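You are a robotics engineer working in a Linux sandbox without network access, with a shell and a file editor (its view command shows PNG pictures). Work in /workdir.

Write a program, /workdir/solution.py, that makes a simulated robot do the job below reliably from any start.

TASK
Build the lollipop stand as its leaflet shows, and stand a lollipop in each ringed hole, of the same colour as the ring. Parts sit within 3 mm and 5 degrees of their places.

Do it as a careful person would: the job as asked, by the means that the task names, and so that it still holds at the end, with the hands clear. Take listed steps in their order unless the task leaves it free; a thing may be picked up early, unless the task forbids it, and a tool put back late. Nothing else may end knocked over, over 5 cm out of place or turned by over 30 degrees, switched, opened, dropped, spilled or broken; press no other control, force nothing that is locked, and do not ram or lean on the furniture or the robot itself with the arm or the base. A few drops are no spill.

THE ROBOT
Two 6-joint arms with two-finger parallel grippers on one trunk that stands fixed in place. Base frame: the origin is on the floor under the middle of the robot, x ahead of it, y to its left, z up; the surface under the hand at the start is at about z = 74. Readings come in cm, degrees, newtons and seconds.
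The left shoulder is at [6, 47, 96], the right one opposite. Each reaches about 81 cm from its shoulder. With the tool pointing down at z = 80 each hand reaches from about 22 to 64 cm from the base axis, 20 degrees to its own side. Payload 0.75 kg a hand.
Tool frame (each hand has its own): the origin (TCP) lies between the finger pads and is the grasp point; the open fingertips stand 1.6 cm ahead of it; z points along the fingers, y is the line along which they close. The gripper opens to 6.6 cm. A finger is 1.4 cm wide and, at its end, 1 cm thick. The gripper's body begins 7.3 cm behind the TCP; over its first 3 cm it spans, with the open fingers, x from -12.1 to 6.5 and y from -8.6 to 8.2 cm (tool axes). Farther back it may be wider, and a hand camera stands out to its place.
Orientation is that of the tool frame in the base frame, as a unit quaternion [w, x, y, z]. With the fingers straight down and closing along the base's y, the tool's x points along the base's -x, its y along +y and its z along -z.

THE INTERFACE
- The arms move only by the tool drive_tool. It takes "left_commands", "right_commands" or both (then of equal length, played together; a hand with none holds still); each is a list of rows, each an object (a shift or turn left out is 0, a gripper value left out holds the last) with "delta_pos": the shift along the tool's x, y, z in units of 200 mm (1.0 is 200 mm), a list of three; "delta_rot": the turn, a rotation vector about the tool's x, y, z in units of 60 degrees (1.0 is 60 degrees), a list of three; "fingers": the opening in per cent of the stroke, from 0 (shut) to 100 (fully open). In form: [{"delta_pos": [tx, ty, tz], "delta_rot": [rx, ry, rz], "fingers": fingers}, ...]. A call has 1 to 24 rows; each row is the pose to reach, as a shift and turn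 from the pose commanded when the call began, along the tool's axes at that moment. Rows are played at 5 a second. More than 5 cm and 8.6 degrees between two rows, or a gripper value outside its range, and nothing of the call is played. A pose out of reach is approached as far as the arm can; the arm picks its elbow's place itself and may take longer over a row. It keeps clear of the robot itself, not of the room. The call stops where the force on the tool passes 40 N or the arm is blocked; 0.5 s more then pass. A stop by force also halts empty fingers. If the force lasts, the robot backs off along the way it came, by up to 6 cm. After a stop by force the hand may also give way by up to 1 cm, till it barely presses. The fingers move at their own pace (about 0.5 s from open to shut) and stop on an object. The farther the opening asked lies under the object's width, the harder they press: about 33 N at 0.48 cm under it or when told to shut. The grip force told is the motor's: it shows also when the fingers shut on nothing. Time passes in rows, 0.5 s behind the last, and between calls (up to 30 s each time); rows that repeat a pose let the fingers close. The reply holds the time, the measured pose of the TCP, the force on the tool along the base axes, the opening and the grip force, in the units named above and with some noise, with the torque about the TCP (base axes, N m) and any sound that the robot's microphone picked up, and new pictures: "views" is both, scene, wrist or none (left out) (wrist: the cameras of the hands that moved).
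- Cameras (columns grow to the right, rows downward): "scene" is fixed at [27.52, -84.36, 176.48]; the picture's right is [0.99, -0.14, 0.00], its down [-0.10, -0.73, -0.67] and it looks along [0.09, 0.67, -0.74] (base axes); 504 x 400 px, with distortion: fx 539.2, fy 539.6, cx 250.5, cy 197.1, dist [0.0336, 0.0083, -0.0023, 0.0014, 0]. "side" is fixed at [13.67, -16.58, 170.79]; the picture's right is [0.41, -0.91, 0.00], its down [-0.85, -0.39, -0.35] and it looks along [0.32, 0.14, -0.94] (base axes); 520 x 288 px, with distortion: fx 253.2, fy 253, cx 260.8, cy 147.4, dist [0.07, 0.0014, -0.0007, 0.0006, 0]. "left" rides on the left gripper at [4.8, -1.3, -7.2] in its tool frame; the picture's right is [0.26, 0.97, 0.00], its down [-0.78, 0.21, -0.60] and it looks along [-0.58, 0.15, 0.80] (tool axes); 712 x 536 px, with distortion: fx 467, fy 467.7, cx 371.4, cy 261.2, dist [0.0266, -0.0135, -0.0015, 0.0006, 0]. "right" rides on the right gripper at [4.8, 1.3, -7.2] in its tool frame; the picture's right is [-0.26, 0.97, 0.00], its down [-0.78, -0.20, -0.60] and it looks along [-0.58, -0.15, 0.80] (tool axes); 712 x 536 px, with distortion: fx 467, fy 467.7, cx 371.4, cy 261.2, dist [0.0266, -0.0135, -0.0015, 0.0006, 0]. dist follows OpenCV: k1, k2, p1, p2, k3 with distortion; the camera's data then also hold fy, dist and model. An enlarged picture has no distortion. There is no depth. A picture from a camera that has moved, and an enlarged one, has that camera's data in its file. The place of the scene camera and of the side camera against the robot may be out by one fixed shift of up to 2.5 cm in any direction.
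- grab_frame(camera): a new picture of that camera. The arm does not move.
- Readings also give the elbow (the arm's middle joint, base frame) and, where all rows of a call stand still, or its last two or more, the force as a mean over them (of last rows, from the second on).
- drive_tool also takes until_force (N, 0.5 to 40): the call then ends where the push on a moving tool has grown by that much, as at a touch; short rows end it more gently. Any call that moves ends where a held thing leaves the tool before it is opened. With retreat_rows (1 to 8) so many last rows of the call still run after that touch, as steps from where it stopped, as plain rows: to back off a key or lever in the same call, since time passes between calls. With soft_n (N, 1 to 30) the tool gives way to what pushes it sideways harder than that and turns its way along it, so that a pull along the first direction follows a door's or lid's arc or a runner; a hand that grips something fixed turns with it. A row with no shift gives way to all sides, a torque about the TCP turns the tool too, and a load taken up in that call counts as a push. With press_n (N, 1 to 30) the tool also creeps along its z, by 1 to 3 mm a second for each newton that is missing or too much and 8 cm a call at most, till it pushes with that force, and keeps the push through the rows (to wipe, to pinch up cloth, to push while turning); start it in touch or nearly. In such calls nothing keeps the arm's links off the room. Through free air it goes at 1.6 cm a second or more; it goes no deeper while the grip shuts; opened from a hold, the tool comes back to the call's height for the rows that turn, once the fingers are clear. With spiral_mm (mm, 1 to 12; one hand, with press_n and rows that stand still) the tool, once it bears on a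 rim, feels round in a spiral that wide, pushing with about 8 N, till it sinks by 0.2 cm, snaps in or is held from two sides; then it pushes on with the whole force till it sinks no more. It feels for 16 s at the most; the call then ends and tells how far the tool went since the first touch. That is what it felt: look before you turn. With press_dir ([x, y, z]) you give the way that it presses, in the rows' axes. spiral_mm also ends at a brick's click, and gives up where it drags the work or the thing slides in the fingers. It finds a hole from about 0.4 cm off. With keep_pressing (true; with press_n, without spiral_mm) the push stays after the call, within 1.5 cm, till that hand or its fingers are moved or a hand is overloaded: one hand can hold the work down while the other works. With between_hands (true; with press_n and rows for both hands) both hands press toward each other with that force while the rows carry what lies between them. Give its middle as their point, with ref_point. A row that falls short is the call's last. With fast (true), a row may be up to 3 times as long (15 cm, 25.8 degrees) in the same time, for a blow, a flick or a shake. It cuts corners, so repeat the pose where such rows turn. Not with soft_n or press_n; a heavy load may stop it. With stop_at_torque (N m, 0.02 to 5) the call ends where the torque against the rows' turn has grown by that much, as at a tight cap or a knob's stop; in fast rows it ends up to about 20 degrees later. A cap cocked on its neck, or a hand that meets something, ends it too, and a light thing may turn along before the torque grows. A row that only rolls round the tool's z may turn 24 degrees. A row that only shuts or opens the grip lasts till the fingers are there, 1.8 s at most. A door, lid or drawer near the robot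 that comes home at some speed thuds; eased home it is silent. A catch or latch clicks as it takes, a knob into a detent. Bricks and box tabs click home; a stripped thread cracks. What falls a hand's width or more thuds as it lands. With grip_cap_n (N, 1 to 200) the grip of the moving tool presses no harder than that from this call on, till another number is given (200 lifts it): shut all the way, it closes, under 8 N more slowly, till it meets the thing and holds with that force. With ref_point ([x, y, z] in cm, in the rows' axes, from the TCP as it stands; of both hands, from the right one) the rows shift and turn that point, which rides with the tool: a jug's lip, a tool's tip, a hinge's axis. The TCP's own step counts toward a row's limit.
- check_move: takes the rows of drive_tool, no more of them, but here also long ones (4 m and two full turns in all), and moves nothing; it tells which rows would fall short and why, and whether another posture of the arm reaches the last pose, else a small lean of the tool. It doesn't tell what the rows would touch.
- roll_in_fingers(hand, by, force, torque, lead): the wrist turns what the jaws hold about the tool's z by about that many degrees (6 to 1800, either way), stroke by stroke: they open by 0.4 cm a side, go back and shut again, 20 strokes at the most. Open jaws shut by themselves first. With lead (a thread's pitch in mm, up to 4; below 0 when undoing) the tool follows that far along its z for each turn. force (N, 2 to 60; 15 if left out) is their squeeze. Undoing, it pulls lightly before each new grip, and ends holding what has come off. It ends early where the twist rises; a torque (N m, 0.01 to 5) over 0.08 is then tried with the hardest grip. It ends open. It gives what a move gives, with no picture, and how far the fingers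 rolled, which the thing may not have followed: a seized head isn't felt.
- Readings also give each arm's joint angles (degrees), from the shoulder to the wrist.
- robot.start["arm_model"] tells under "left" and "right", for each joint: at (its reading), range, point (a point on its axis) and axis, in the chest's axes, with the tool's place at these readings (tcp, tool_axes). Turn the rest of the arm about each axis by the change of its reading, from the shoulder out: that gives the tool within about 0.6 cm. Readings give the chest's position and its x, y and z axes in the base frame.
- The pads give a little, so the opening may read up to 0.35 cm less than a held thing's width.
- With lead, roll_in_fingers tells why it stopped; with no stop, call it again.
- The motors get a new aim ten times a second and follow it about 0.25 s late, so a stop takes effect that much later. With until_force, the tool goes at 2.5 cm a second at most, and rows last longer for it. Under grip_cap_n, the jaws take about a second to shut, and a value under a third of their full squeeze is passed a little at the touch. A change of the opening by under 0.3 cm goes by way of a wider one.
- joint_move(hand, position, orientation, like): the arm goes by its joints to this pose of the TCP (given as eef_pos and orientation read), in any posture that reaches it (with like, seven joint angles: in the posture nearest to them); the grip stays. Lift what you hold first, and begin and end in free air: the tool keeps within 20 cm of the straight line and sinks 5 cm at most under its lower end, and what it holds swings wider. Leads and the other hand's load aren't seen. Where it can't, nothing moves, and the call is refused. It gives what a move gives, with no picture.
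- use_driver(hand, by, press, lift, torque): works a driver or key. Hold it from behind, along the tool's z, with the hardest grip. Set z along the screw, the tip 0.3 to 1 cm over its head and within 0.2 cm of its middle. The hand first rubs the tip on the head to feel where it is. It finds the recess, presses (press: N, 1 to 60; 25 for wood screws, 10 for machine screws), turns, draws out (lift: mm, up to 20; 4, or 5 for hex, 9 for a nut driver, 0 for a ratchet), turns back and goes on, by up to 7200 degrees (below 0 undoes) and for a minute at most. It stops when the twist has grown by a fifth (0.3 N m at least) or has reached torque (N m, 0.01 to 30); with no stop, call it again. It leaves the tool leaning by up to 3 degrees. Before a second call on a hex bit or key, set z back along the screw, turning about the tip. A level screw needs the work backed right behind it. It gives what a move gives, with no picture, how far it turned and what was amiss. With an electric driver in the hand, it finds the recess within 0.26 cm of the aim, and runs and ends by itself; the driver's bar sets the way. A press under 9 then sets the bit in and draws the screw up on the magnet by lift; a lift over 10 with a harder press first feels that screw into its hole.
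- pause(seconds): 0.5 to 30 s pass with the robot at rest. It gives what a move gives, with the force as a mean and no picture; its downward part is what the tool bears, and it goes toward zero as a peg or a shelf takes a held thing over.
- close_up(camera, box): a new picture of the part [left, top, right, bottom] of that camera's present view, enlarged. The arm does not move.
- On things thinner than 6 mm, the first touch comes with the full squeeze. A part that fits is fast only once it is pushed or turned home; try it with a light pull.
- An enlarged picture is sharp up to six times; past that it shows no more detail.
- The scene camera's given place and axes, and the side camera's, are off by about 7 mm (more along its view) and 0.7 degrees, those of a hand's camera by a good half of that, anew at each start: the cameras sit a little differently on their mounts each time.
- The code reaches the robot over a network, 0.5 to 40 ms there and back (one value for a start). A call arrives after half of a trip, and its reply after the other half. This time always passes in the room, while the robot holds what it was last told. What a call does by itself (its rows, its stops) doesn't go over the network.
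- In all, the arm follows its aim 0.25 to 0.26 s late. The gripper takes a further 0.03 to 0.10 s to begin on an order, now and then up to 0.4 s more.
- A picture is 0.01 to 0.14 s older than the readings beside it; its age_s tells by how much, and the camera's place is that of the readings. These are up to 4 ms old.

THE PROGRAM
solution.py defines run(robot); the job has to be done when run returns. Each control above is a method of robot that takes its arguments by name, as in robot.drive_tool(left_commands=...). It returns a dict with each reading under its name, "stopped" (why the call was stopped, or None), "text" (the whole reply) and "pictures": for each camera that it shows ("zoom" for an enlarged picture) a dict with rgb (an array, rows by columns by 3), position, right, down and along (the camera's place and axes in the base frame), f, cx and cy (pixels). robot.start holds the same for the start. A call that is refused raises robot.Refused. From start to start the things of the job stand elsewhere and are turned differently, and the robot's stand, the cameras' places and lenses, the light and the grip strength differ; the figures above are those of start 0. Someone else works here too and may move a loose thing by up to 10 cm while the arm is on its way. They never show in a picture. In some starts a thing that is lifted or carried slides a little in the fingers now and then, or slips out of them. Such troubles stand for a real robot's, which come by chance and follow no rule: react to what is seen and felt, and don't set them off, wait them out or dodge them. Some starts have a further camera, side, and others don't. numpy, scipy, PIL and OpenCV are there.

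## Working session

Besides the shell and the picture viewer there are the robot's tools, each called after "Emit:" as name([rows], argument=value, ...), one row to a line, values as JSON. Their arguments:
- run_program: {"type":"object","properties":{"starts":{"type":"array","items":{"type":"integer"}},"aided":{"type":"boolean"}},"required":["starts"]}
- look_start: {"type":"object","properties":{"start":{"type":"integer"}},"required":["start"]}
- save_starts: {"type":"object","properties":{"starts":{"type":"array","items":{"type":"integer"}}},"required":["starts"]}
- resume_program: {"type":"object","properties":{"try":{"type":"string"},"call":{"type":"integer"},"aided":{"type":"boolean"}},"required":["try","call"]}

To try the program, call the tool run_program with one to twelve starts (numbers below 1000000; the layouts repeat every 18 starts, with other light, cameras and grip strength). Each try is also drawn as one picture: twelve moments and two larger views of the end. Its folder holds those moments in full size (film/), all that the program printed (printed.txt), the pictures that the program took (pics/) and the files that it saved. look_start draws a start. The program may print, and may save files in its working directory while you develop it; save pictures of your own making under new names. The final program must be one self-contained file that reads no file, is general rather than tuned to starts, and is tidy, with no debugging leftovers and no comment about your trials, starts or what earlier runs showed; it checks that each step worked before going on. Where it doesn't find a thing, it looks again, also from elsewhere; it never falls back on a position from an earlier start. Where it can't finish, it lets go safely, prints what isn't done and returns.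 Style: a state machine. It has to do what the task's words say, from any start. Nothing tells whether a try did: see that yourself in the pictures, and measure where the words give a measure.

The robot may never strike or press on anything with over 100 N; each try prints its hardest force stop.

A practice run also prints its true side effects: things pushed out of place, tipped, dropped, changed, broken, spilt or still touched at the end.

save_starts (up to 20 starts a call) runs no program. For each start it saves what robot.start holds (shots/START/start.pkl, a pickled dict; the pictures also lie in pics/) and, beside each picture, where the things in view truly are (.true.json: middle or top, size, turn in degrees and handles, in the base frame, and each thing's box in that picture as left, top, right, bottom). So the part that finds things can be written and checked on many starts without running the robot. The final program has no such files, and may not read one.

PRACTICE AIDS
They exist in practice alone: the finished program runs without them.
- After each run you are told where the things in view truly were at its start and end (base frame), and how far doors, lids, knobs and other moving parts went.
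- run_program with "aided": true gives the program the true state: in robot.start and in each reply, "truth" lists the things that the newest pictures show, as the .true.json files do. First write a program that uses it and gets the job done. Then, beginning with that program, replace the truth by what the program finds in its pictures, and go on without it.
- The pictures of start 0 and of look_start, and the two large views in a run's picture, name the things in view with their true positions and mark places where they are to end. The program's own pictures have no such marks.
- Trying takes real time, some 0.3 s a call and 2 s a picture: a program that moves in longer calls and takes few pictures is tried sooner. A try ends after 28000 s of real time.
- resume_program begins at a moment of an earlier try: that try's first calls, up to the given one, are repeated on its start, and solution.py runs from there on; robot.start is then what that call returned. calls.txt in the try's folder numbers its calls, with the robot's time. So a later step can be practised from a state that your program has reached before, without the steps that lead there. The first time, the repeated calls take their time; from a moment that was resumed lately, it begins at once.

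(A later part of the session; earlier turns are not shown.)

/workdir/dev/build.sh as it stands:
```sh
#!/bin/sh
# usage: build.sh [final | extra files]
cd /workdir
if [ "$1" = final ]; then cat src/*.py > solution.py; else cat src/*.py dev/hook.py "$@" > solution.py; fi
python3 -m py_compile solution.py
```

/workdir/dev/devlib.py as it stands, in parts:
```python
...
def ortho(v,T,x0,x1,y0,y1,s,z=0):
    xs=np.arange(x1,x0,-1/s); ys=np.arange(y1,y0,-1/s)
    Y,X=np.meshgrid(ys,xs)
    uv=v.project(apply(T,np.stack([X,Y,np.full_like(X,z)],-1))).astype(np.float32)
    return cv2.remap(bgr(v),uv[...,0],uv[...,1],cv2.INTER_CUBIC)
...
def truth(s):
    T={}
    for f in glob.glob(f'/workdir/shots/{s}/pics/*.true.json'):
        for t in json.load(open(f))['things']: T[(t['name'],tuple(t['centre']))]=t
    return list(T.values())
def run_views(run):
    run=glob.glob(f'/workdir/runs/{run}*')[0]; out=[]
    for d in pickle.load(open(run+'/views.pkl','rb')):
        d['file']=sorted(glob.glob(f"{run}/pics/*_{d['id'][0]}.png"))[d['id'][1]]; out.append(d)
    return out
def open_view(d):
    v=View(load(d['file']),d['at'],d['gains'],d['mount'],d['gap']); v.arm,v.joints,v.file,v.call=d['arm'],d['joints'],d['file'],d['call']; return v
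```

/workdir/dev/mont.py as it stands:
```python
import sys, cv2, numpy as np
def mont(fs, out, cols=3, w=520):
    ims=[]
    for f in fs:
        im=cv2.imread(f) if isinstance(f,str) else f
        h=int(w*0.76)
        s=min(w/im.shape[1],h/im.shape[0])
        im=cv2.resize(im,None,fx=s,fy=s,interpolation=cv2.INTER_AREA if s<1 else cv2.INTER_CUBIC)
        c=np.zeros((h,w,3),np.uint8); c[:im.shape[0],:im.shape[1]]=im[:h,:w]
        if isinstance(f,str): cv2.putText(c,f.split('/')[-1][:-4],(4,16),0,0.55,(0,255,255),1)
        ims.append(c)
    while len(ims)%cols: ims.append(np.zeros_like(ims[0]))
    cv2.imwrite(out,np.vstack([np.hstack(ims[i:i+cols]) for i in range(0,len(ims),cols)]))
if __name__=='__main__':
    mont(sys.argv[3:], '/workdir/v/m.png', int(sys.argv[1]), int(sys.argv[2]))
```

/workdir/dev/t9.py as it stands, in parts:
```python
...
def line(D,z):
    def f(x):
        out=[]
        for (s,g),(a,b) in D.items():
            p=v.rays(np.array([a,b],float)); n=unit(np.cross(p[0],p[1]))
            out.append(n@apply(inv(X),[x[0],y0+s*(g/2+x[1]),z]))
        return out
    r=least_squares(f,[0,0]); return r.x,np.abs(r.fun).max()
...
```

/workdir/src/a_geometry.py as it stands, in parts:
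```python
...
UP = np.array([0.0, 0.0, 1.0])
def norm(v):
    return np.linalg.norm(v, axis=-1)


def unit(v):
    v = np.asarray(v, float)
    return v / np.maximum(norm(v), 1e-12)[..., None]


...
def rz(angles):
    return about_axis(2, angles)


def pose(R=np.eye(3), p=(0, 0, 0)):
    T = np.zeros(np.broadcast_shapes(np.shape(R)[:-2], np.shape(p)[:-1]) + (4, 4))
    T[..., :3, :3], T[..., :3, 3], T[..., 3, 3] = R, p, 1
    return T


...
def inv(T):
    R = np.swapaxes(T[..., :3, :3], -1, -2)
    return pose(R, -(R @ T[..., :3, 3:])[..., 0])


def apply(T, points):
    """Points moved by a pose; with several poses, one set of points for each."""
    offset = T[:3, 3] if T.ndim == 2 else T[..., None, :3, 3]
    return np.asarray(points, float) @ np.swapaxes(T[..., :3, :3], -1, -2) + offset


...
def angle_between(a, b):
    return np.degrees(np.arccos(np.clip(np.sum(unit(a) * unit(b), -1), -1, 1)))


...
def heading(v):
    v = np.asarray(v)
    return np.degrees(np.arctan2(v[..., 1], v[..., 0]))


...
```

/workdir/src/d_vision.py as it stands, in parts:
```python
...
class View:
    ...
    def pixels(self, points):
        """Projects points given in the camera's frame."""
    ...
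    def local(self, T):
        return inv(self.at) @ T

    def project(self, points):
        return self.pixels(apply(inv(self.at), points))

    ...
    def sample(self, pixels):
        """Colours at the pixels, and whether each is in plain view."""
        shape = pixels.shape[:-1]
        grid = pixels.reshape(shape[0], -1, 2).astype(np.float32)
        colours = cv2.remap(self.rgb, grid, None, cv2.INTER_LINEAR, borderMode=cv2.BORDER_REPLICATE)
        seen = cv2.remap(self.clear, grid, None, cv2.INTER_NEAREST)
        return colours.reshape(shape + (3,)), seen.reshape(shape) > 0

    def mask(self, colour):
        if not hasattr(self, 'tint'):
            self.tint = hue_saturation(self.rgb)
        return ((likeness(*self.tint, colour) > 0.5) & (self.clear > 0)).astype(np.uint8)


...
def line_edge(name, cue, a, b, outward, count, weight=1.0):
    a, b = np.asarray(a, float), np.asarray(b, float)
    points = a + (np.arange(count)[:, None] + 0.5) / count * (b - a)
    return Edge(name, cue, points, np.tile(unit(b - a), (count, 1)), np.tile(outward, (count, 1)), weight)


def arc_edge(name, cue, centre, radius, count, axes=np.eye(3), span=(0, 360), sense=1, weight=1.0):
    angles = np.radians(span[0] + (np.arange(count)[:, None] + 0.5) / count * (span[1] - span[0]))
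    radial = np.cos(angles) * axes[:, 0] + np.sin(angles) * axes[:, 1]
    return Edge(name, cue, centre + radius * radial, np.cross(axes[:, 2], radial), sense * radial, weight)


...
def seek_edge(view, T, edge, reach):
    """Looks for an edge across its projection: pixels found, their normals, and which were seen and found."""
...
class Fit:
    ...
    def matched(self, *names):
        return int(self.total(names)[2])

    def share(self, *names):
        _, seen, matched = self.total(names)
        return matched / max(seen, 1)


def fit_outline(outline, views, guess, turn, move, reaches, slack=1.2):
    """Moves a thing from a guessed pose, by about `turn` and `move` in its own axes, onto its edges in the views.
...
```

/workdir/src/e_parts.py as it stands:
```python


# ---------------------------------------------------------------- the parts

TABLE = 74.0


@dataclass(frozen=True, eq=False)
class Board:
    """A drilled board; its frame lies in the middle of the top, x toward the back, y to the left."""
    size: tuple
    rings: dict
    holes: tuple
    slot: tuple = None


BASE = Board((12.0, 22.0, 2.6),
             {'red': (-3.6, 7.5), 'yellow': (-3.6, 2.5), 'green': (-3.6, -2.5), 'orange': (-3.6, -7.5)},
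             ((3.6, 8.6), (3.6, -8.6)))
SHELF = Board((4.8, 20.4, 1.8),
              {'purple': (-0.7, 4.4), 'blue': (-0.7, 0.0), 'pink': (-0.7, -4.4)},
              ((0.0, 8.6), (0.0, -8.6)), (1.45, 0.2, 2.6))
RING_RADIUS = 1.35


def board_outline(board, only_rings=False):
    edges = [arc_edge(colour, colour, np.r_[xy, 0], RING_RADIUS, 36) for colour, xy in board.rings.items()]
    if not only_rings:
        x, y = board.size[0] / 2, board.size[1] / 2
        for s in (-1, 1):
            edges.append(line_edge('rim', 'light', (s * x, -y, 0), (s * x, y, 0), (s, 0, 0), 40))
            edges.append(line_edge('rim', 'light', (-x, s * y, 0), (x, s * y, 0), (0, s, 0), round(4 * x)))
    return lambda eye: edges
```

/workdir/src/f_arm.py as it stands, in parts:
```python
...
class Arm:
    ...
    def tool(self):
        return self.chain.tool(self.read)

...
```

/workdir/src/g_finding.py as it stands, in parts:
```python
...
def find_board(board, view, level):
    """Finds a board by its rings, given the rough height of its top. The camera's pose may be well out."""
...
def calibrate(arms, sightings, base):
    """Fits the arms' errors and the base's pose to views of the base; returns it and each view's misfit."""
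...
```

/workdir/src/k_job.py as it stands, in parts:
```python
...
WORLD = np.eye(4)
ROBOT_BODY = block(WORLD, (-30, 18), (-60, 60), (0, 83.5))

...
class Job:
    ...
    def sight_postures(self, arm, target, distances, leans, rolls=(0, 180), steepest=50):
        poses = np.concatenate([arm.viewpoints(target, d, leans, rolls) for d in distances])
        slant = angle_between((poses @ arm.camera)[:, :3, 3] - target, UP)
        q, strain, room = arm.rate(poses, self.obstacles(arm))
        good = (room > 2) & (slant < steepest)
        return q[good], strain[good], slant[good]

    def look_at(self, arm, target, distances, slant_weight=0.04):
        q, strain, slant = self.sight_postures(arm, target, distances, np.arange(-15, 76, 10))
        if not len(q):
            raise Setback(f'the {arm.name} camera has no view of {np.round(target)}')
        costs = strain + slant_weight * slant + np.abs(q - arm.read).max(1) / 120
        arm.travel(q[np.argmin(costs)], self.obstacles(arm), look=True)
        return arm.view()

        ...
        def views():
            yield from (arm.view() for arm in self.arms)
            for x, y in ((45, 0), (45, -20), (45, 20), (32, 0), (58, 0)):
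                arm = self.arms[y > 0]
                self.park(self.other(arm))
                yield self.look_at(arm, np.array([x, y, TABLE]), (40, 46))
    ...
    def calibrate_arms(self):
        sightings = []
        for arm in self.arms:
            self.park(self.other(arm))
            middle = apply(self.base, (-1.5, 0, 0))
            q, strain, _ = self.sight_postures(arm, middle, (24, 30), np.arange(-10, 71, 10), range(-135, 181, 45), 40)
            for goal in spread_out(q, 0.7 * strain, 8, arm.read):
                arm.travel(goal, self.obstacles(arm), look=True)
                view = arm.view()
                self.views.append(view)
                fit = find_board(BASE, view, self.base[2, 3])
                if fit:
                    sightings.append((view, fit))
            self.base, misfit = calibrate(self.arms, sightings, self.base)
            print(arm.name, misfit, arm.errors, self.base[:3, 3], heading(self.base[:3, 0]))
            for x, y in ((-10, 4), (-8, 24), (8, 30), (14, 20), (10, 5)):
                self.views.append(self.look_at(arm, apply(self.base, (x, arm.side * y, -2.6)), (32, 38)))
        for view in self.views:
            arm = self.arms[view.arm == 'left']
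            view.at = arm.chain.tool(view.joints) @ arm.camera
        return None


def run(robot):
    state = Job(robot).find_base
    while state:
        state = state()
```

Emit:
run_program(starts=[0,10])

```text
start 0: the program ran to its end; ended at 94 s after 30 calls; force stops 0; side effects: none; picture: runs/010_start0/film.png
truly, at the start (base frame, cm): stand post middle [49.1, -21.3, 79.5], turned -83.0 degrees; stand post middle [49.9, -28.3, 79.5], turned -83.0 degrees; stand shelf middle [37.3, -27.2, 74.9], turned -76.0 degrees; lollipop sign middle [58.7, -23.7, 80.7], turned -83.0 degrees; purple lollipop middle [50.0, 28.0, 74.9], turned -96.0 degrees; blue lollipop middle [36.4, 24.6, 74.9], turned -91.0 degrees; pink lollipop middle [66.7, 29.2, 74.9], turned -139.0 degrees; red lollipop middle [37.8, 27.6, 74.9], turned 121.0 degrees; yellow lollipop middle [66.1, 21.8, 74.9], turned -108.0 degrees; green lollipop middle [54.9, 34.6, 74.9], turned -76.0 degrees; orange lollipop middle [31.9, 11.4, 74.9], turned 176.0 degrees; brown lollipop middle [43.4, 14.7, 78.8], turned -129.0 degrees; lollipop holder middle [46.8, 18.0, 75.0], turned -90.0 degrees; stand base middle [46.8, -3.5, 75.3], turned -90.0 degrees; folded orange t-shirt middle [47.0, 44.5, 77.1], turned -89.0 degrees; folded orange t-shirt middle [47.3, 44.9, 75.0], turned -91.0 degrees
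truly, at the end (base frame, cm): stand post middle [49.1, -21.3, 79.5], turned -83.0 degrees; stand post middle [49.9, -28.3, 79.5], turned -83.0 degrees; stand shelf middle [37.3, -27.2, 74.9], turned -76.0 degrees; lollipop sign middle [58.7, -23.7, 80.7], turned -83.0 degrees; purple lollipop middle [50.0, 28.0, 74.9], turned -96.0 degrees; blue lollipop middle [36.4, 24.6, 74.9], turned -91.0 degrees; pink lollipop middle [66.7, 29.2, 74.9], turned -139.0 degrees; red lollipop middle [37.8, 27.6, 74.9], turned 121.0 degrees; yellow lollipop middle [66.1, 21.8, 74.9], turned -108.0 degrees; green lollipop middle [54.9, 34.6, 74.9], turned -76.0 degrees; orange lollipop middle [31.9, 11.4, 74.9], turned 176.0 degrees; brown lollipop middle [43.4, 14.7, 78.8], turned -129.0 degrees; lollipop holder middle [46.8, 18.0, 75.0], turned -90.0 degrees; green toffee middle [37.1, -53.1, 75.2], turned 77.0 degrees; purple toffee middle [37.0, -48.0, 75.2], turned 172.0 degrees; stand base middle [46.8, -3.5, 75.3], turned -90.0 degrees
right [0.7  0.57 0.5  0.32 0.39 0.99 0.14 0.49] [-0.    0.84  0.02  0.13 -0.92  0.11  0.6  -0.36 -0.    0.   -0.   -0.05  0.08  0.01  0.   -0.63  0.31 -0.06] [46.9  -3.4  76.63] 0.25370396802251055
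left [0.7  0.57 0.5  0.32 0.39 0.99 0.14 0.49 0.6  0.49 0.39 2.27 0.52 0.43 0.36 0.7 ] [-1.07  0.11  0.09  2.52 -2.77  2.1  -0.29  0.37 -0.   -0.02 -0.05  0.09  0.37  0.05  0.04 -0.22 -0.23 -0.31] [47.2  -3.63 76.59] -0.132717684056308
real 86 s, cpu 8 s

start 10: the program ran to its end; ended at 90 s after 30 calls; force stops 0; side effects: none; picture: runs/010_start10/film.png
truly, at the start (base frame, cm): stand post middle [51.8, -26.5, 79.5], turned -83.0 degrees; stand post middle [52.7, -33.4, 79.5], turned -83.0 degrees; stand shelf middle [38.6, -15.1, 74.9], turned 87.0 degrees; lollipop sign middle [61.4, -28.8, 80.7], turned -83.0 degrees; purple lollipop middle [65.0, 23.6, 74.9], turned -130.0 degrees; blue lollipop middle [36.9, 23.6, 74.9], turned -27.0 degrees; pink lollipop middle [42.5, 9.5, 74.9], turned -72.0 degrees; red lollipop middle [50.4, 29.2, 74.9], turned 158.0 degrees; yellow lollipop middle [62.9, -14.5, 74.9], turned -120.0 degrees; green lollipop middle [41.6, 4.8, 74.9], turned -13.0 degrees; orange lollipop middle [62.1, 29.9, 74.9], turned -96.0 degrees; brown lollipop middle [48.4, 14.7, 78.8], turned -129.0 degrees; stand base middle [51.8, -3.5, 75.3], turned -90.0 degrees; parts holder middle [56.7, -29.4, 75.0], turned -83.0 degrees; lollipop holder middle [51.8, 18.0, 75.0], turned -90.0 degrees; green toffee middle [43.5, -42.5, 75.2], turned -89.0 degrees
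truly, at the end (base frame, cm): stand post middle [51.8, -26.5, 79.5], turned -83.0 degrees; stand post middle [52.7, -33.4, 79.5], turned -83.0 degrees; stand shelf middle [38.6, -15.1, 74.9], turned 87.0 degrees; lollipop sign middle [61.4, -28.8, 80.7], turned -83.0 degrees; purple lollipop middle [65.0, 23.6, 74.9], turned -130.0 degrees; blue lollipop middle [36.9, 23.6, 74.9], turned -27.0 degrees; pink lollipop middle [42.5, 9.5, 74.9], turned -72.0 degrees; red lollipop middle [50.4, 29.2, 74.9], turned 158.0 degrees; yellow lollipop middle [62.9, -14.5, 74.9], turned -120.0 degrees; green lollipop middle [41.6, 4.8, 74.9], turned -13.0 degrees; orange lollipop middle [62.1, 29.9, 74.9], turned -96.0 degrees; brown lollipop middle [48.4, 14.7, 78.8], turned -129.0 degrees; stand base middle [51.8, -3.5, 75.3], turned -90.0 degrees; lollipop holder middle [51.8, 18.0, 75.0], turned -90.0 degrees; lollipop leaflet middle [78.2, -3.5, 87.3], turned -90.0 degrees; green toffee middle [42.1, -53.1, 75.2], turned 77.0 degrees
right [0.78 1.8  1.66 0.96 0.22 0.7  0.46 0.87] [ 0.    0.44 -0.12 -2.05  0.73 -1.81  0.21  0.11  0.   -0.    0.    0.05  0.12 -0.06 -0.03 -0.35  0.08  0.05] [51.87 -4.12 76.57] -0.4047898494048807
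left [0.77 1.81 1.66 0.96 0.22 0.69 0.46 0.87 0.85 1.   0.59 0.33 1.32 0.83 0.57 0.45] [ 1.29  0.36  0.   -3.    1.29 -1.13 -0.59  0.11  0.    0.02 -0.04  0.02  0.05 -0.28 -0.02  0.09 -0.08  0.1 ] [51.46 -3.66 76.57] 0.09548125934546849
real 84 s, cpu 7 s
```

```bash
cd /workdir; ls -la --time-style=full-iso runs/010*/ | grep -E 'printed|solution|runs'; du -sh runs/010*
```

```text
runs/010_start0/:
-rw-r--r--  1 agent agent     453 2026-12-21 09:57:07.058756248 +0000 printed.txt
-rw-r--r--  1 agent agent   39583 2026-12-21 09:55:38.960640721 +0000 solution.py
runs/010_start10/:
-rw-r--r--  1 agent agent     454 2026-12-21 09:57:04.682225838 +0000 printed.txt
-rw-r--r--  1 agent agent   39583 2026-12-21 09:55:39.257237582 +0000 solution.py
17M	runs/010_start0
17M	runs/010_start10
```

```bash
cd /workdir; python3 dev/mont.py 5 300 $(ls runs/010_start10/pics/*.png | grep -v 000_)
```

```text
(no output)
```

View /workdir/v/m.png

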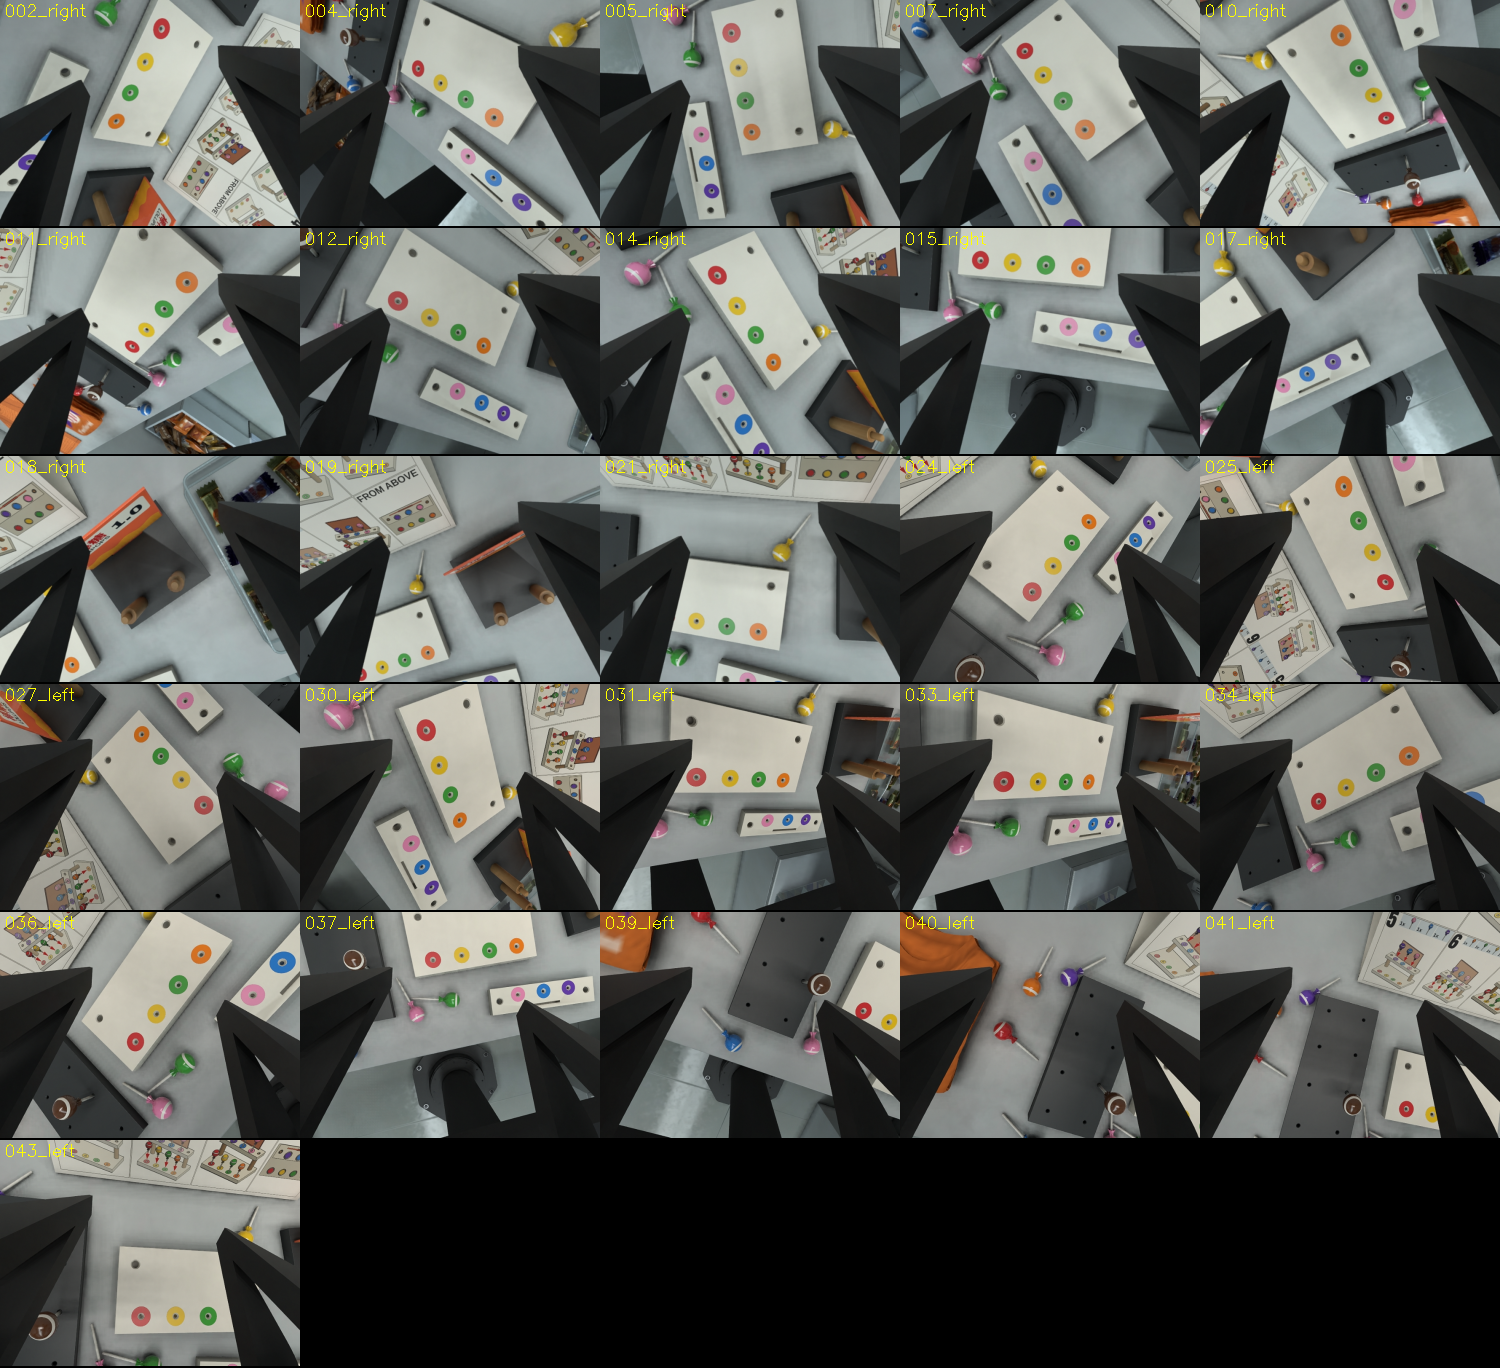

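```bash
cd /workdir/dev; cat > t14.py <<'EOF'
from devlib import *
V=[open_view(d) for r in ('010_start10','010_start0') for d in run_views(r)[1:]]
def geo(board,g):
    x,y=g[0]/2,g[1]/2; E=[]
    n=len(board.rings)
    for i,c in enumerate(board.rings):
        yy=((n-1)/2-i)*g[3]; E.append(arc_edge(c,c,np.r_[g[2],yy,0],g[4],36)); E.append(arc_edge('in',c,np.r_[g[2],yy,0],g[5],16,sense=-1))
    for s in (-1,1):
        E+=[line_edge('rim','light',(s*x,-y,0),(s*x,y,0),(s,0,0),40),line_edge('rim','light',(-x,s*y,0),(x,s*y,0),(0,s,0),round(4*x))]
        E.append(arc_edge('hole','dark',np.r_[g[6],s*g[7],0],g[8],24))
        if board.slot: E+=[line_edge('slot','dark',(g[9]+s*g[10],-2,0),(g[9]+s*g[10],2,0),(s,0,0),16),line_edge('slot','dark',(g[9]-.1,s*g[11],0),(g[9]+.1,s*g[11],0),(0,s,0),3)]
    return E
for board,g,lev in ((BASE,[12,22,-3.6,5,1.35,.55,3.6,8.6,.68],76.6),(SHELF,[4.8,20.4,-.3,4.4,1.35,.55,0,8.6,.68,1.55,.3,2.7],75.8)):
    g=np.array(g); 
    b=Board(board.size,{c:(g[2],xy[1]) for c,xy in board.rings.items()},board.holes,board.slot)
    O=[(v,F.pose) for v in V for F in [find_board(b,v,lev)] if F and F.share('rim')>.6 and F.matched('rim')>50]
    print(len(O))
    for it in range(4):
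        O=[(v,fit_outline(lambda e:geo(board,g),[v],T,5,2,(4,3,2)).pose) for v,T in O]
        obs=[[seek_edge(v,v.local(T),e,5 if it<2 else 2.5) for e in geo(board,g)] for v,T in O]
        def f(x):
            gg=np.r_[g[:2],x]; E=geo(board,gg)
            return np.concatenate([np.sum((v.project(apply(T,e.points))-o[0])*o[1],1)[o[3]] for (v,T),ob in zip(O,obs) for e,o in zip(E,ob)])
        r=least_squares(f,g[2:],loss='cauchy',f_scale=.5); g[2:]=r.x; print(np.round(g,3).tolist(),np.median(np.abs(r.fun)))
    O.sort(key=lambda o:norm(o[0].local(o[1])[:3,3])/abs(unit(inv(o[0].local(o[1]))[:3,3])[2])**2)
    ims=[ortho(v,T,-3,3,-11,11,50) if board.slot else ortho(v,T,-6.5,6.5,-11,11,25) for v,T in O[:3 if board.slot else 2]]
    if board.slot: im=np.vstack([im0]+ims)
    else: im0=np.hstack(ims)
cv2.imwrite('../v/m.png',im)
EOF
python3 t14.py
```

```text
40
[12.0, 22.0, -3.617, 5.012, 1.348, 0.485, 3.459, 8.564, 0.535] 0.21142083137299267
[12.0, 22.0, -3.631, 5.015, 1.348, 0.484, 3.459, 8.57, 0.539] 0.19422188811789287
[12.0, 22.0, -3.644, 5.016, 1.349, 0.484, 3.454, 8.573, 0.54] 0.18481027798595795
[12.0, 22.0, -3.656, 5.016, 1.349, 0.485, 3.449, 8.576, 0.542] 0.17055857352931672
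0Traceback (most recent call last):
  File "/workdir/dev/t14.py", line 24, in <module>
    r=least_squares(f,g[2:],loss='cauchy',f_scale=.5); g[2:]=r.x; print(np.round(g,3).tolist(),np.median(np.abs(r.fun)))
    return func(*args, **kwargs)
    vector_fun = VectorFunction(
        fun_wrapped,
    ...<6 lines>...
        workers=workers
    )
    self._update_fun()
    ~~~~~~~~~~~~~~~~^^
    self.f = self.fun_wrapped(xp_copy(self.x))
             ~~~~~~~~~~~~~~~~^^^^^^^^^^^^^^^^^
    return np.atleast_1d(self.fun(x))
                         ~~~~~~~~^^^
    return self.f(x, *self.args, **self.kwargs)
           ~~~~~~^^^^^^^^^^^^^^^^^^^^^^^^^^^^^^
  File "/workdir/dev/t14.py", line 23, in f
    return np.concatenate([np.sum((v.project(apply(T,e.points))-o[0])*o[1],1)[o[3]] for (v,T),ob in zip(O,obs) for e,o in zip(E,ob)])
           ~~~~~~~~~~~~~~^^^^^^^^^^^^^^^^^^^^^^^^^^^^^^^^^^^^^^^^^^^^^^^^^^^^^^^^^^^^^^^^^^^^^^^^^^^^^^^^^^^^^^^^^^^^^^^^^^^^^^^^^^^^
ValueError: need at least one array to concatenate
```

View /workdir/v/m.png

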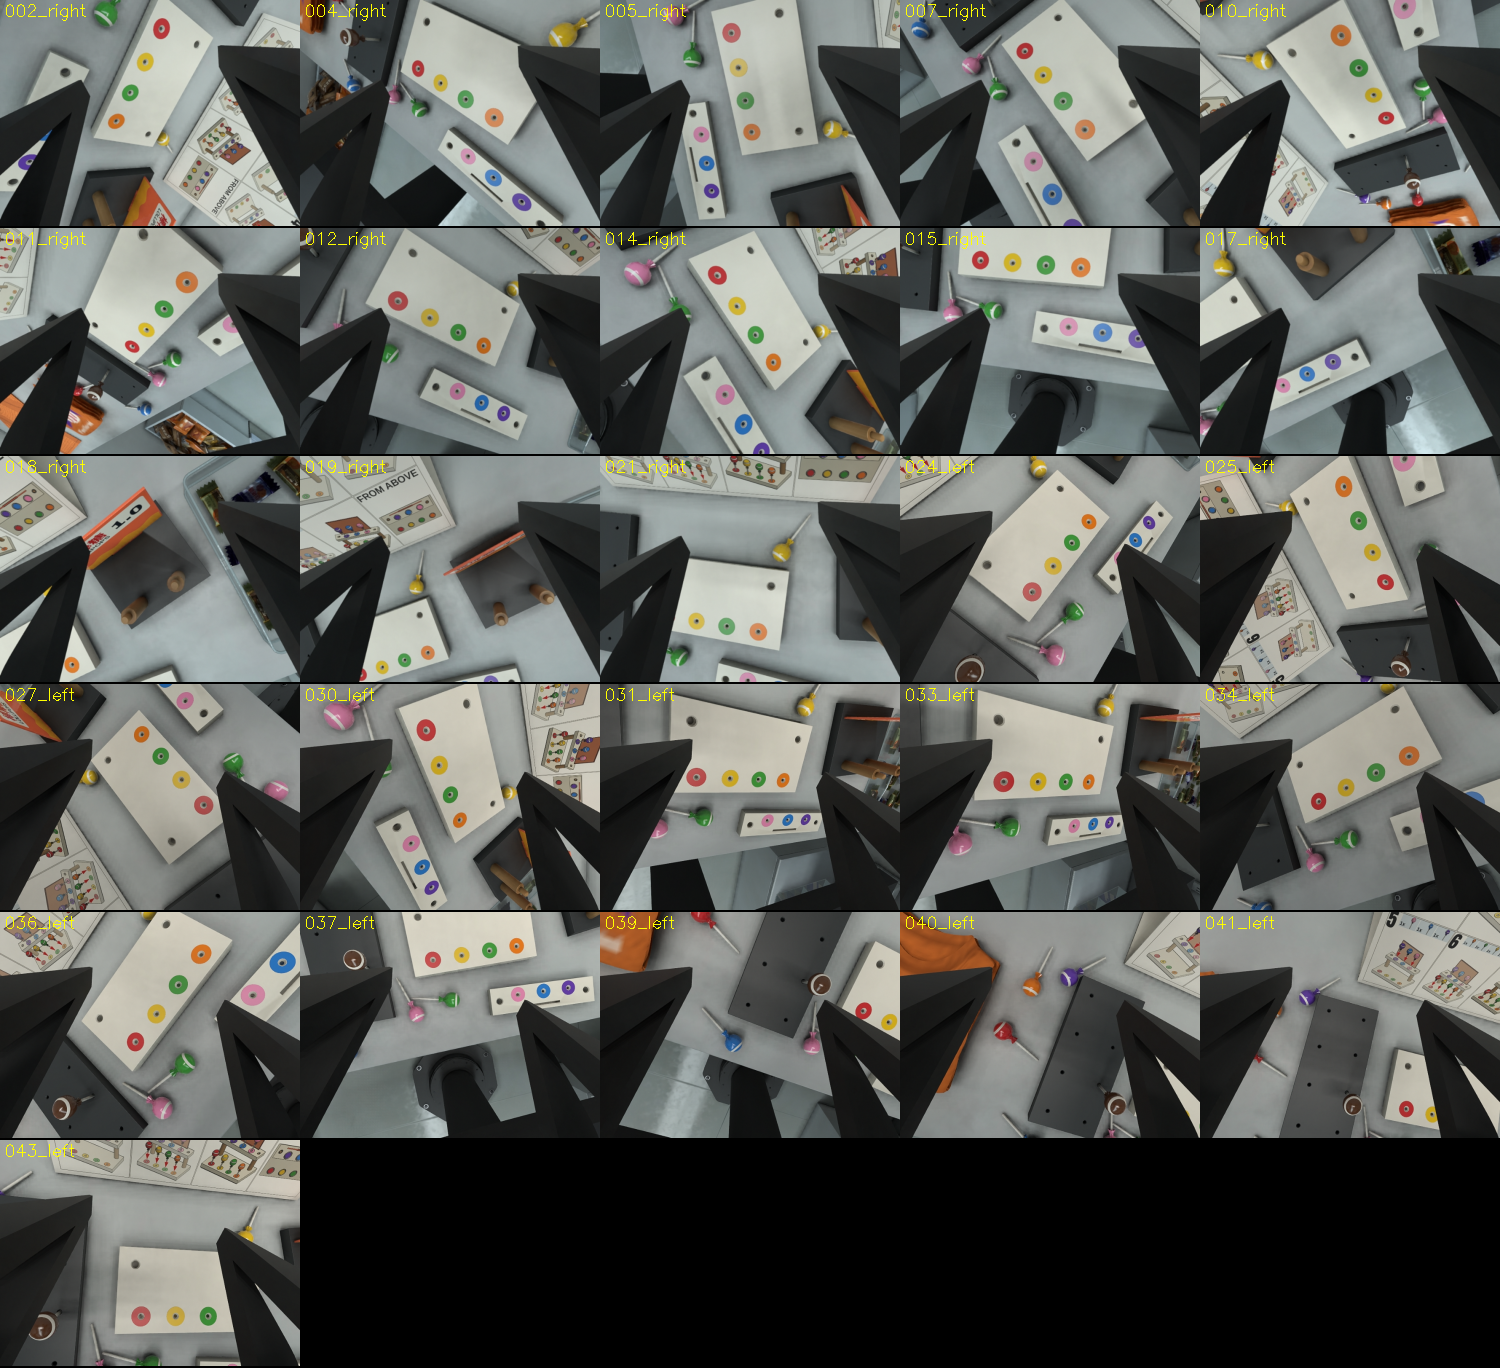

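```bash
cd /workdir/dev; rm ../v/m.png; cat > t15.py <<'EOF'
from devlib import *
V=[open_view(d) for d in run_views('010_start10')]
V={v.file[-13:-4].strip('/'):v for v in V}; print(V.keys())
T=pose(rz(177),(38.3,-15.25,75.8))
ims=[]
for k in ('012_right','015_right','037_left'):
    v=V[k]; F=fit_outline(lambda e:[x for x in board_outline(SHELF)(e) if x.name=='rim'],[v],T,1,.5,(8,5,3,2)); print(F.pose[:3,3],F.counts)
    im=ortho(v,F.pose,-3,3,-11,11,50)
    for y in range(-10,11): cv2.line(im,(550-50*y,0),(550-50*y,14),(0,0,255),1)
    for x in range(-2,3): cv2.line(im,(0,150-50*x),(14,150-50*x),(0,0,255),1)
    ims.append(im)
cv2.imwrite('../v/m.png',np.vstack(ims))
EOF
python3 t15.py
```

```text
dict_keys(['000_right', '002_right', '004_right', '005_right', '007_right', '010_right', '011_right', '012_right', '014_right', '015_right', '017_right', '018_right', '019_right', '021_right', '024_left', '025_left', '027_left', '030_left', '031_left', '033_left', '034_left', '036_left', '037_left', '039_left', '040_left', '041_left', '043_left'])
[ 38.3  -15.28  75.85] {'rim': array([100, 100, 100])}
[ 38.36 -15.25  75.76] {'rim': array([100,  67,  67])}
[ 38.34 -15.38  75.81] {'rim': array([100,  92,  90])}
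```

View /workdir/v/m.png

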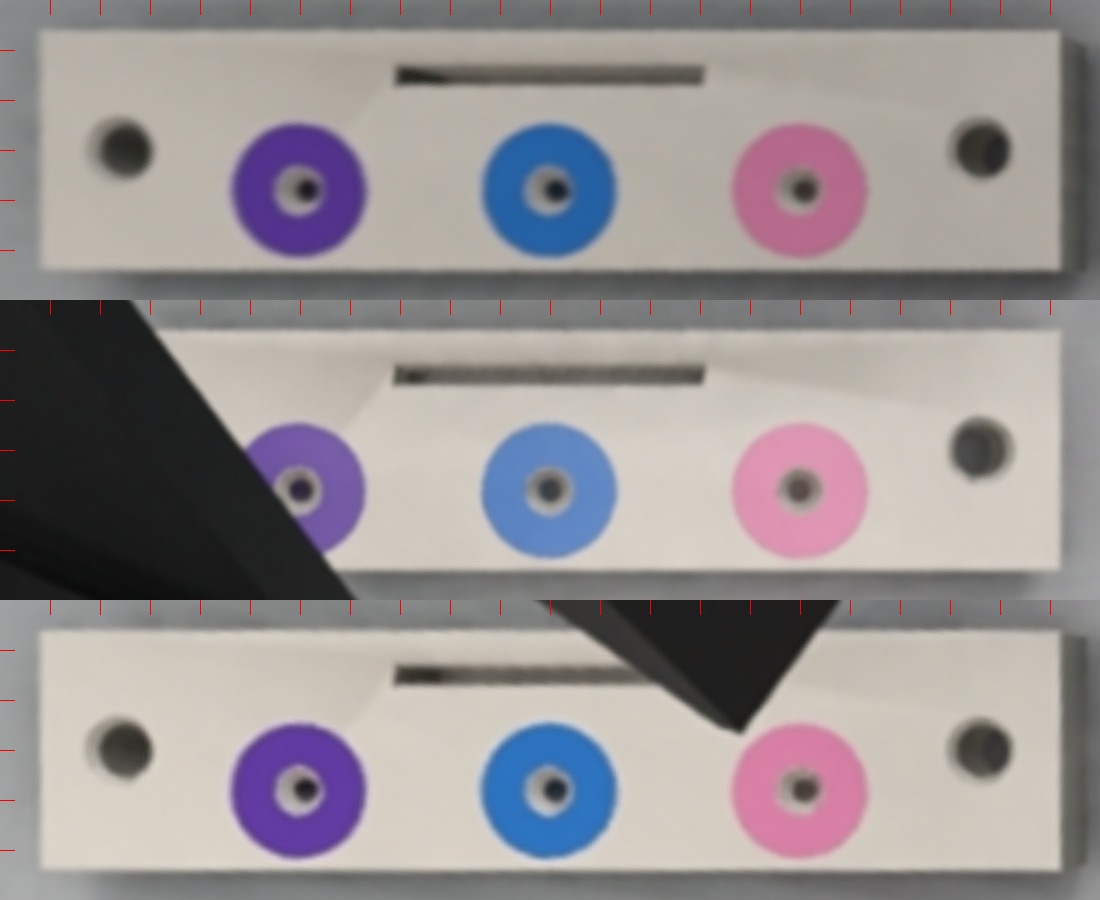

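```bash
cd /workdir/dev; rm ../v/m.png; sed -i "s/{'purple': (-0.7, 4.4), 'blue': (-0.7, 0.0), 'pink': (-0.7, -4.4)}/{'purple': (-0.8, 5.0), 'blue': (-0.8, 0.0), 'pink': (-0.8, -5.0)}/; s/(1.45, 0.2, 2.6)/(1.5, 0.2, 3.1)/" ../src/e_parts.py
cat > t15.py <<'EOF'
from devlib import *
V=[open_view(d) for d in run_views('010_start10')]
V={v.file[-13:-4].strip('/'):v for v in V}
T=pose(rz(0),(51.46,-3.66,76.57))
ims=[]
for k in ('012_right','014_right','036_left','027_left'):
    v=V[k]; F=fit_outline(lambda e:[x for x in board_outline(BASE)(e) if x.name=='rim'],[v],T,1,.5,(8,5,3,2)); print(F.pose[:3,3],F.counts,inv(v.local(F.pose))[:3,3])
    row=[]
    for c in ((3.5,8.6),(3.5,-8.6),(-3.7,7.5),(-3.7,-2.5)):
        im=ortho(v,F.pose,c[0]-1.5,c[0]+1.5,c[1]-1.5,c[1]+1.5,70)[:209,:209]
        for r in (.7,) if c[0]>0 else (.5,1.35): 
            for a in range(0,360,30): cv2.circle(im,(int(105+70*r*math.cos(math.radians(a))+.5),int(105+70*r*math.sin(math.radians(a))+.5)),1,(255,0,0),-1)
        row.append(im)
    ims.append(np.hstack(row))
cv2.imwrite('../v/m.png',np.vstack(ims))
EOF
python3 t15.py
```

```text
[51.52 -3.65 76.48] {'rim': array([128, 125, 124])} [-9.36  7.64 28.61]
[51.57 -3.63 76.54] {'rim': array([128, 128, 128])} [-16.52   1.46  26.  ]
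[51.53 -3.68 76.49] {'rim': array([128, 118, 118])} [-13.86   0.5   25.71]
[51.54 -3.68 76.45] {'rim': array([128, 111, 111])} [-5.36  8.93 29.31]
```

View /workdir/v/m.png

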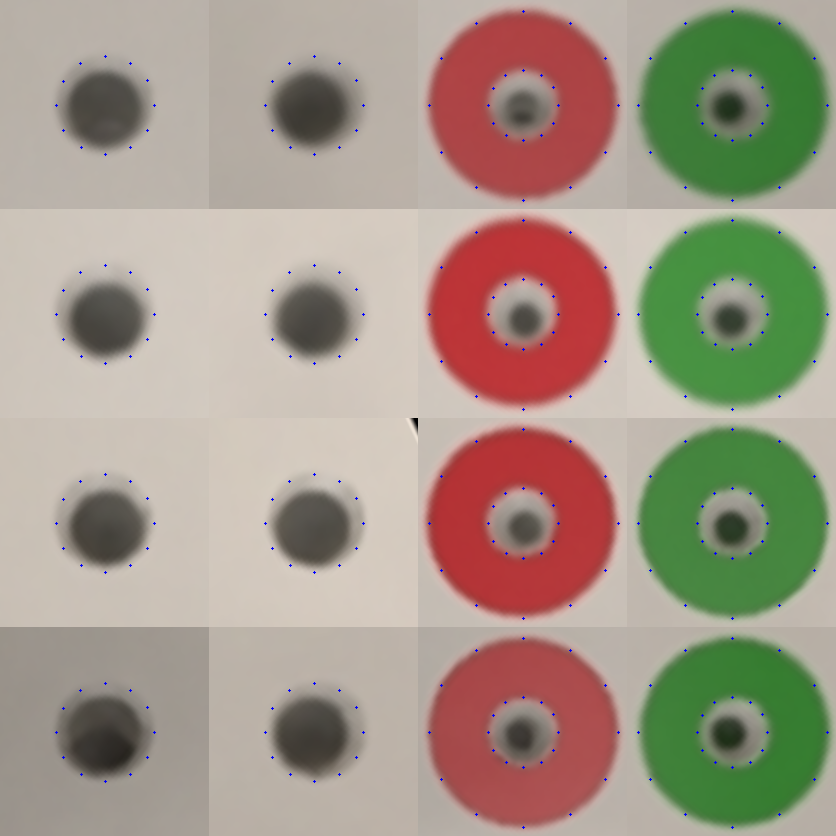

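```bash
cd /workdir/dev; rm ../v/m.png; sed -i "s/(-3.6, /(-3.7, /g; s/((3.6, 8.6), (3.6, -8.6))/((3.5, 8.6), (3.5, -8.6))/" ../src/e_parts.py
cat > t15.py <<'EOF'
from devlib import *
V=[open_view(d) for d in run_views('010_start10')]
V={v.file[-13:-4].strip('/'):v for v in V}
def crop(k,x,y,w):
    return cv2.resize(cv2.imread(V[k].file)[max(y-w,0):y+w,max(x-w,0):x+w],(330,330),interpolation=cv2.INTER_CUBIC)
ims=[crop('034_left',290,340,90),crop('036_left',360,410,100),crop('021_right',450,200,70),crop('014_right',100,100,100),crop('014_right',590,445,90),crop('018_right',360,340,100),crop('019_right',500,300,130),crop('031_left',590,140,120)]
cv2.imwrite('../v/m.png',np.vstack([np.hstack(ims[:4]),np.hstack(ims[4:])]))
EOF
python3 t15.py
```

```text
(no output)
```

View /workdir/v/m.png

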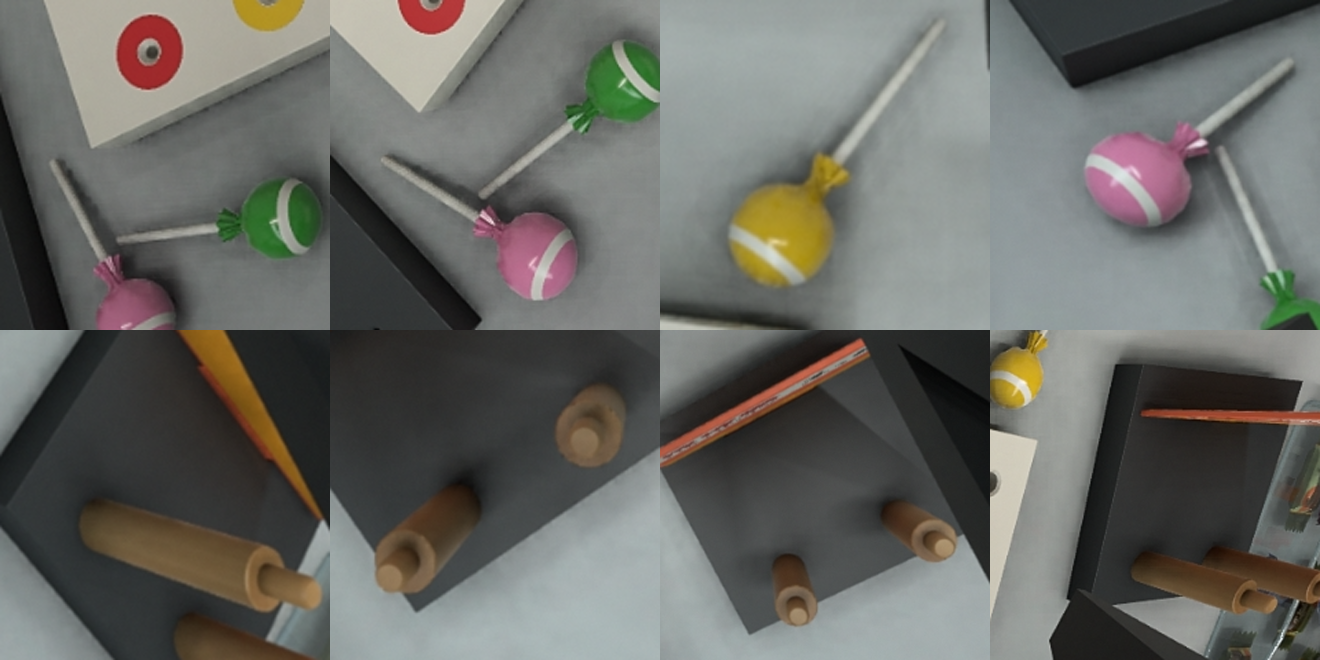

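```bash
cd /workdir/dev; rm ../v/m.png; cat > t16.py <<'EOF'
from devlib import *
ims=[]
for run,b in (('010_start10',(51.8,-3.5)),('010_start0',(46.8,-3.5))):
    V=[open_view(d) for d in run_views(run)[1:]]
    xs=np.arange(30,-25,-.2); ys=np.arange(55,-50,-.2); Y,X=np.meshgrid(ys,xs)
    P=np.stack([X+b[0],Y+b[1],np.full_like(X,74.)],-1)
    cols=[];n=0
    for v in V:
        c,ok=v.sample(v.project(P)); ok&=(apply(inv(v.at),P)[...,2]>1)&(angle_between(v.at[:3,3]-P,UP)<52); c[~ok]=np.nan; cols.append(c); n=n+ok
    im=np.nan_to_num(np.nanmedian(cols,0)).astype(np.uint8)[:,:,::-1].copy()
    cov=cv2.applyColorMap(np.clip(n*50,0,255).astype(np.uint8),cv2.COLORMAP_JET)
    for s in range(18):
        T=truth(s); B=[t for t in T if t['name']=='stand base'][0]['centre']
        for t in T:
            if t['name'].endswith('lollipop') or t['name'] in('stand post','lollipop sign','stand shelf'):
                cv2.circle(cov,(int((55-t['centre'][1]+B[1])*5),int((30-t['centre'][0]+B[0])*5)),2,(255,255,255) if t['name'].endswith('pop') else (0,0,0),-1)
    ims.append(np.hstack([im,cov]))
cv2.imwrite('../v/m.png',np.vstack(ims))
EOF
python3 t16.py 2>/dev/null
```

```text
(no output)
```

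View /workdir/v/m.png

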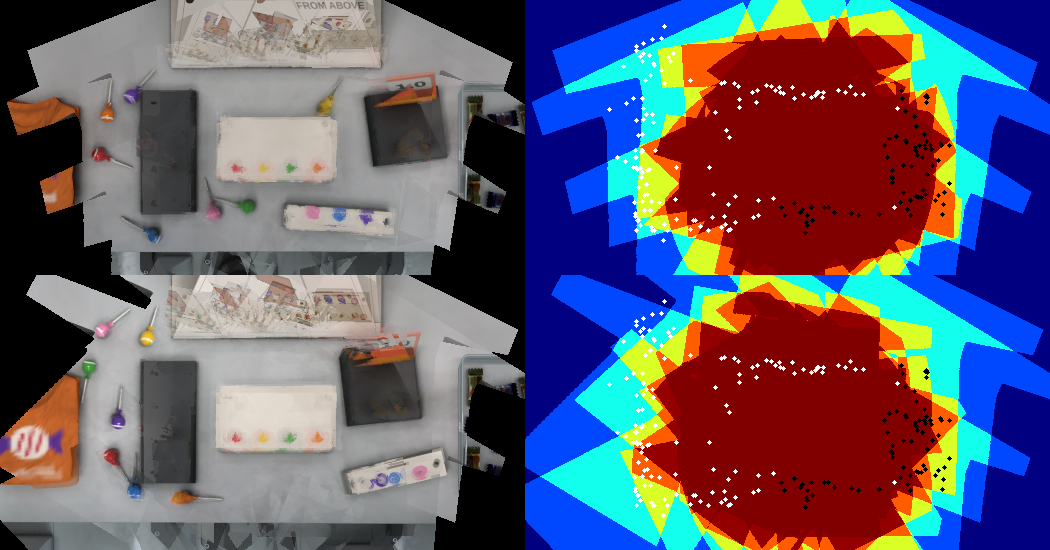

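```bash
cd /workdir; python3 - <<'EOF'
s=open('src/k_job.py').read()
a=s.index("            self.base, misfit = calibrate(")
b=s.index("def run(robot)")
s=s[:a]+'''            self.base, misfit = calibrate(self.arms, sightings, self.base)
            print(arm.name, misfit, arm.errors, self.base[:3, 3], heading(self.base[:3, 0]))
            self.survey(arm)
        for view in self.views:
            arm = self.arms[view.arm == 'left']
            view.at = arm.chain.tool(view.joints) @ arm.camera
        return None

    def survey(self, arm):
        """Looks at each part of the table on the arm's side that has not been seen three times."""
        for x, y in SURVEY:
            target = apply(self.base, (x, arm.side * y, -BASE.size[2]))
            around = target + [(0, 0, 0), (5, 0, 0), (-5, 0, 0), (0, 5, 0), (0, -5, 0)]
            for leans in (np.arange(15, 76, 10), np.arange(-15, 16, 10)):
                if np.sum([view.shows(around, 45) for view in self.views], 0).min() < 2:
                    self.views.append(self.look_at(arm, target, (34, 40), leans))


'''+s[b:]
s=s.replace("""    def look_at(self, arm, target, distances, slant_weight=0.04):
        q, strain, slant = self.sight_postures(arm, target, distances, np.arange(-15, 76, 10))""","""    def look_at(self, arm, target, distances, leans=np.arange(-15, 76, 10), slant_weight=0.04):
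        q, strain, slant = self.sight_postures(arm, target, distances, leans)""")
s=s.replace("""            for leans in (np.arange(15, 76, 10), np.arange(-15, 16, 10)):
                if np.sum([view.shows(around, 45) for view in self.views], 0).min() < 2:
                    self.views.append(self.look_at(arm, target, (34, 40), leans))
""","""            if np.sum([view.shows(around, 45) for view in self.views], 0).min() < 3:
                self.views.append(self.look_at(arm, target, (34, 40)))
""")
s=s.replace("ROBOT_BODY = ","SURVEY = ((-13, 5), (-13, 18), (-12, 32), (1, 34), (12, 34), (22, 30), (11, 18), (12, 5))\nROBOT_BODY = ")
open('src/k_job.py','w').write(s)
s=open('src/d_vision.py').read()
s=s.replace("""    def mask(self, colour):""","""    def colours_at(self, points):
        \"\"\"Colours of points in the room, and whether each is in plain view.\"\"\"
        local = apply(inv(self.at), points)
        colours, seen = self.sample(self.pixels(local))
        return colours, seen & (local[..., 2] > 1)

    def shows(self, points, slant=90):
        return self.colours_at(points)[1] & (angle_between(self.at[:3, 3] - points, UP) < slant)

    def mask(self, colour):""")
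open('src/d_vision.py','w').write(s)
EOF
dev/build.sh; git add -A; git commit -qm survey
```

```text
bash: git: command not found
bash: git: command not found
```

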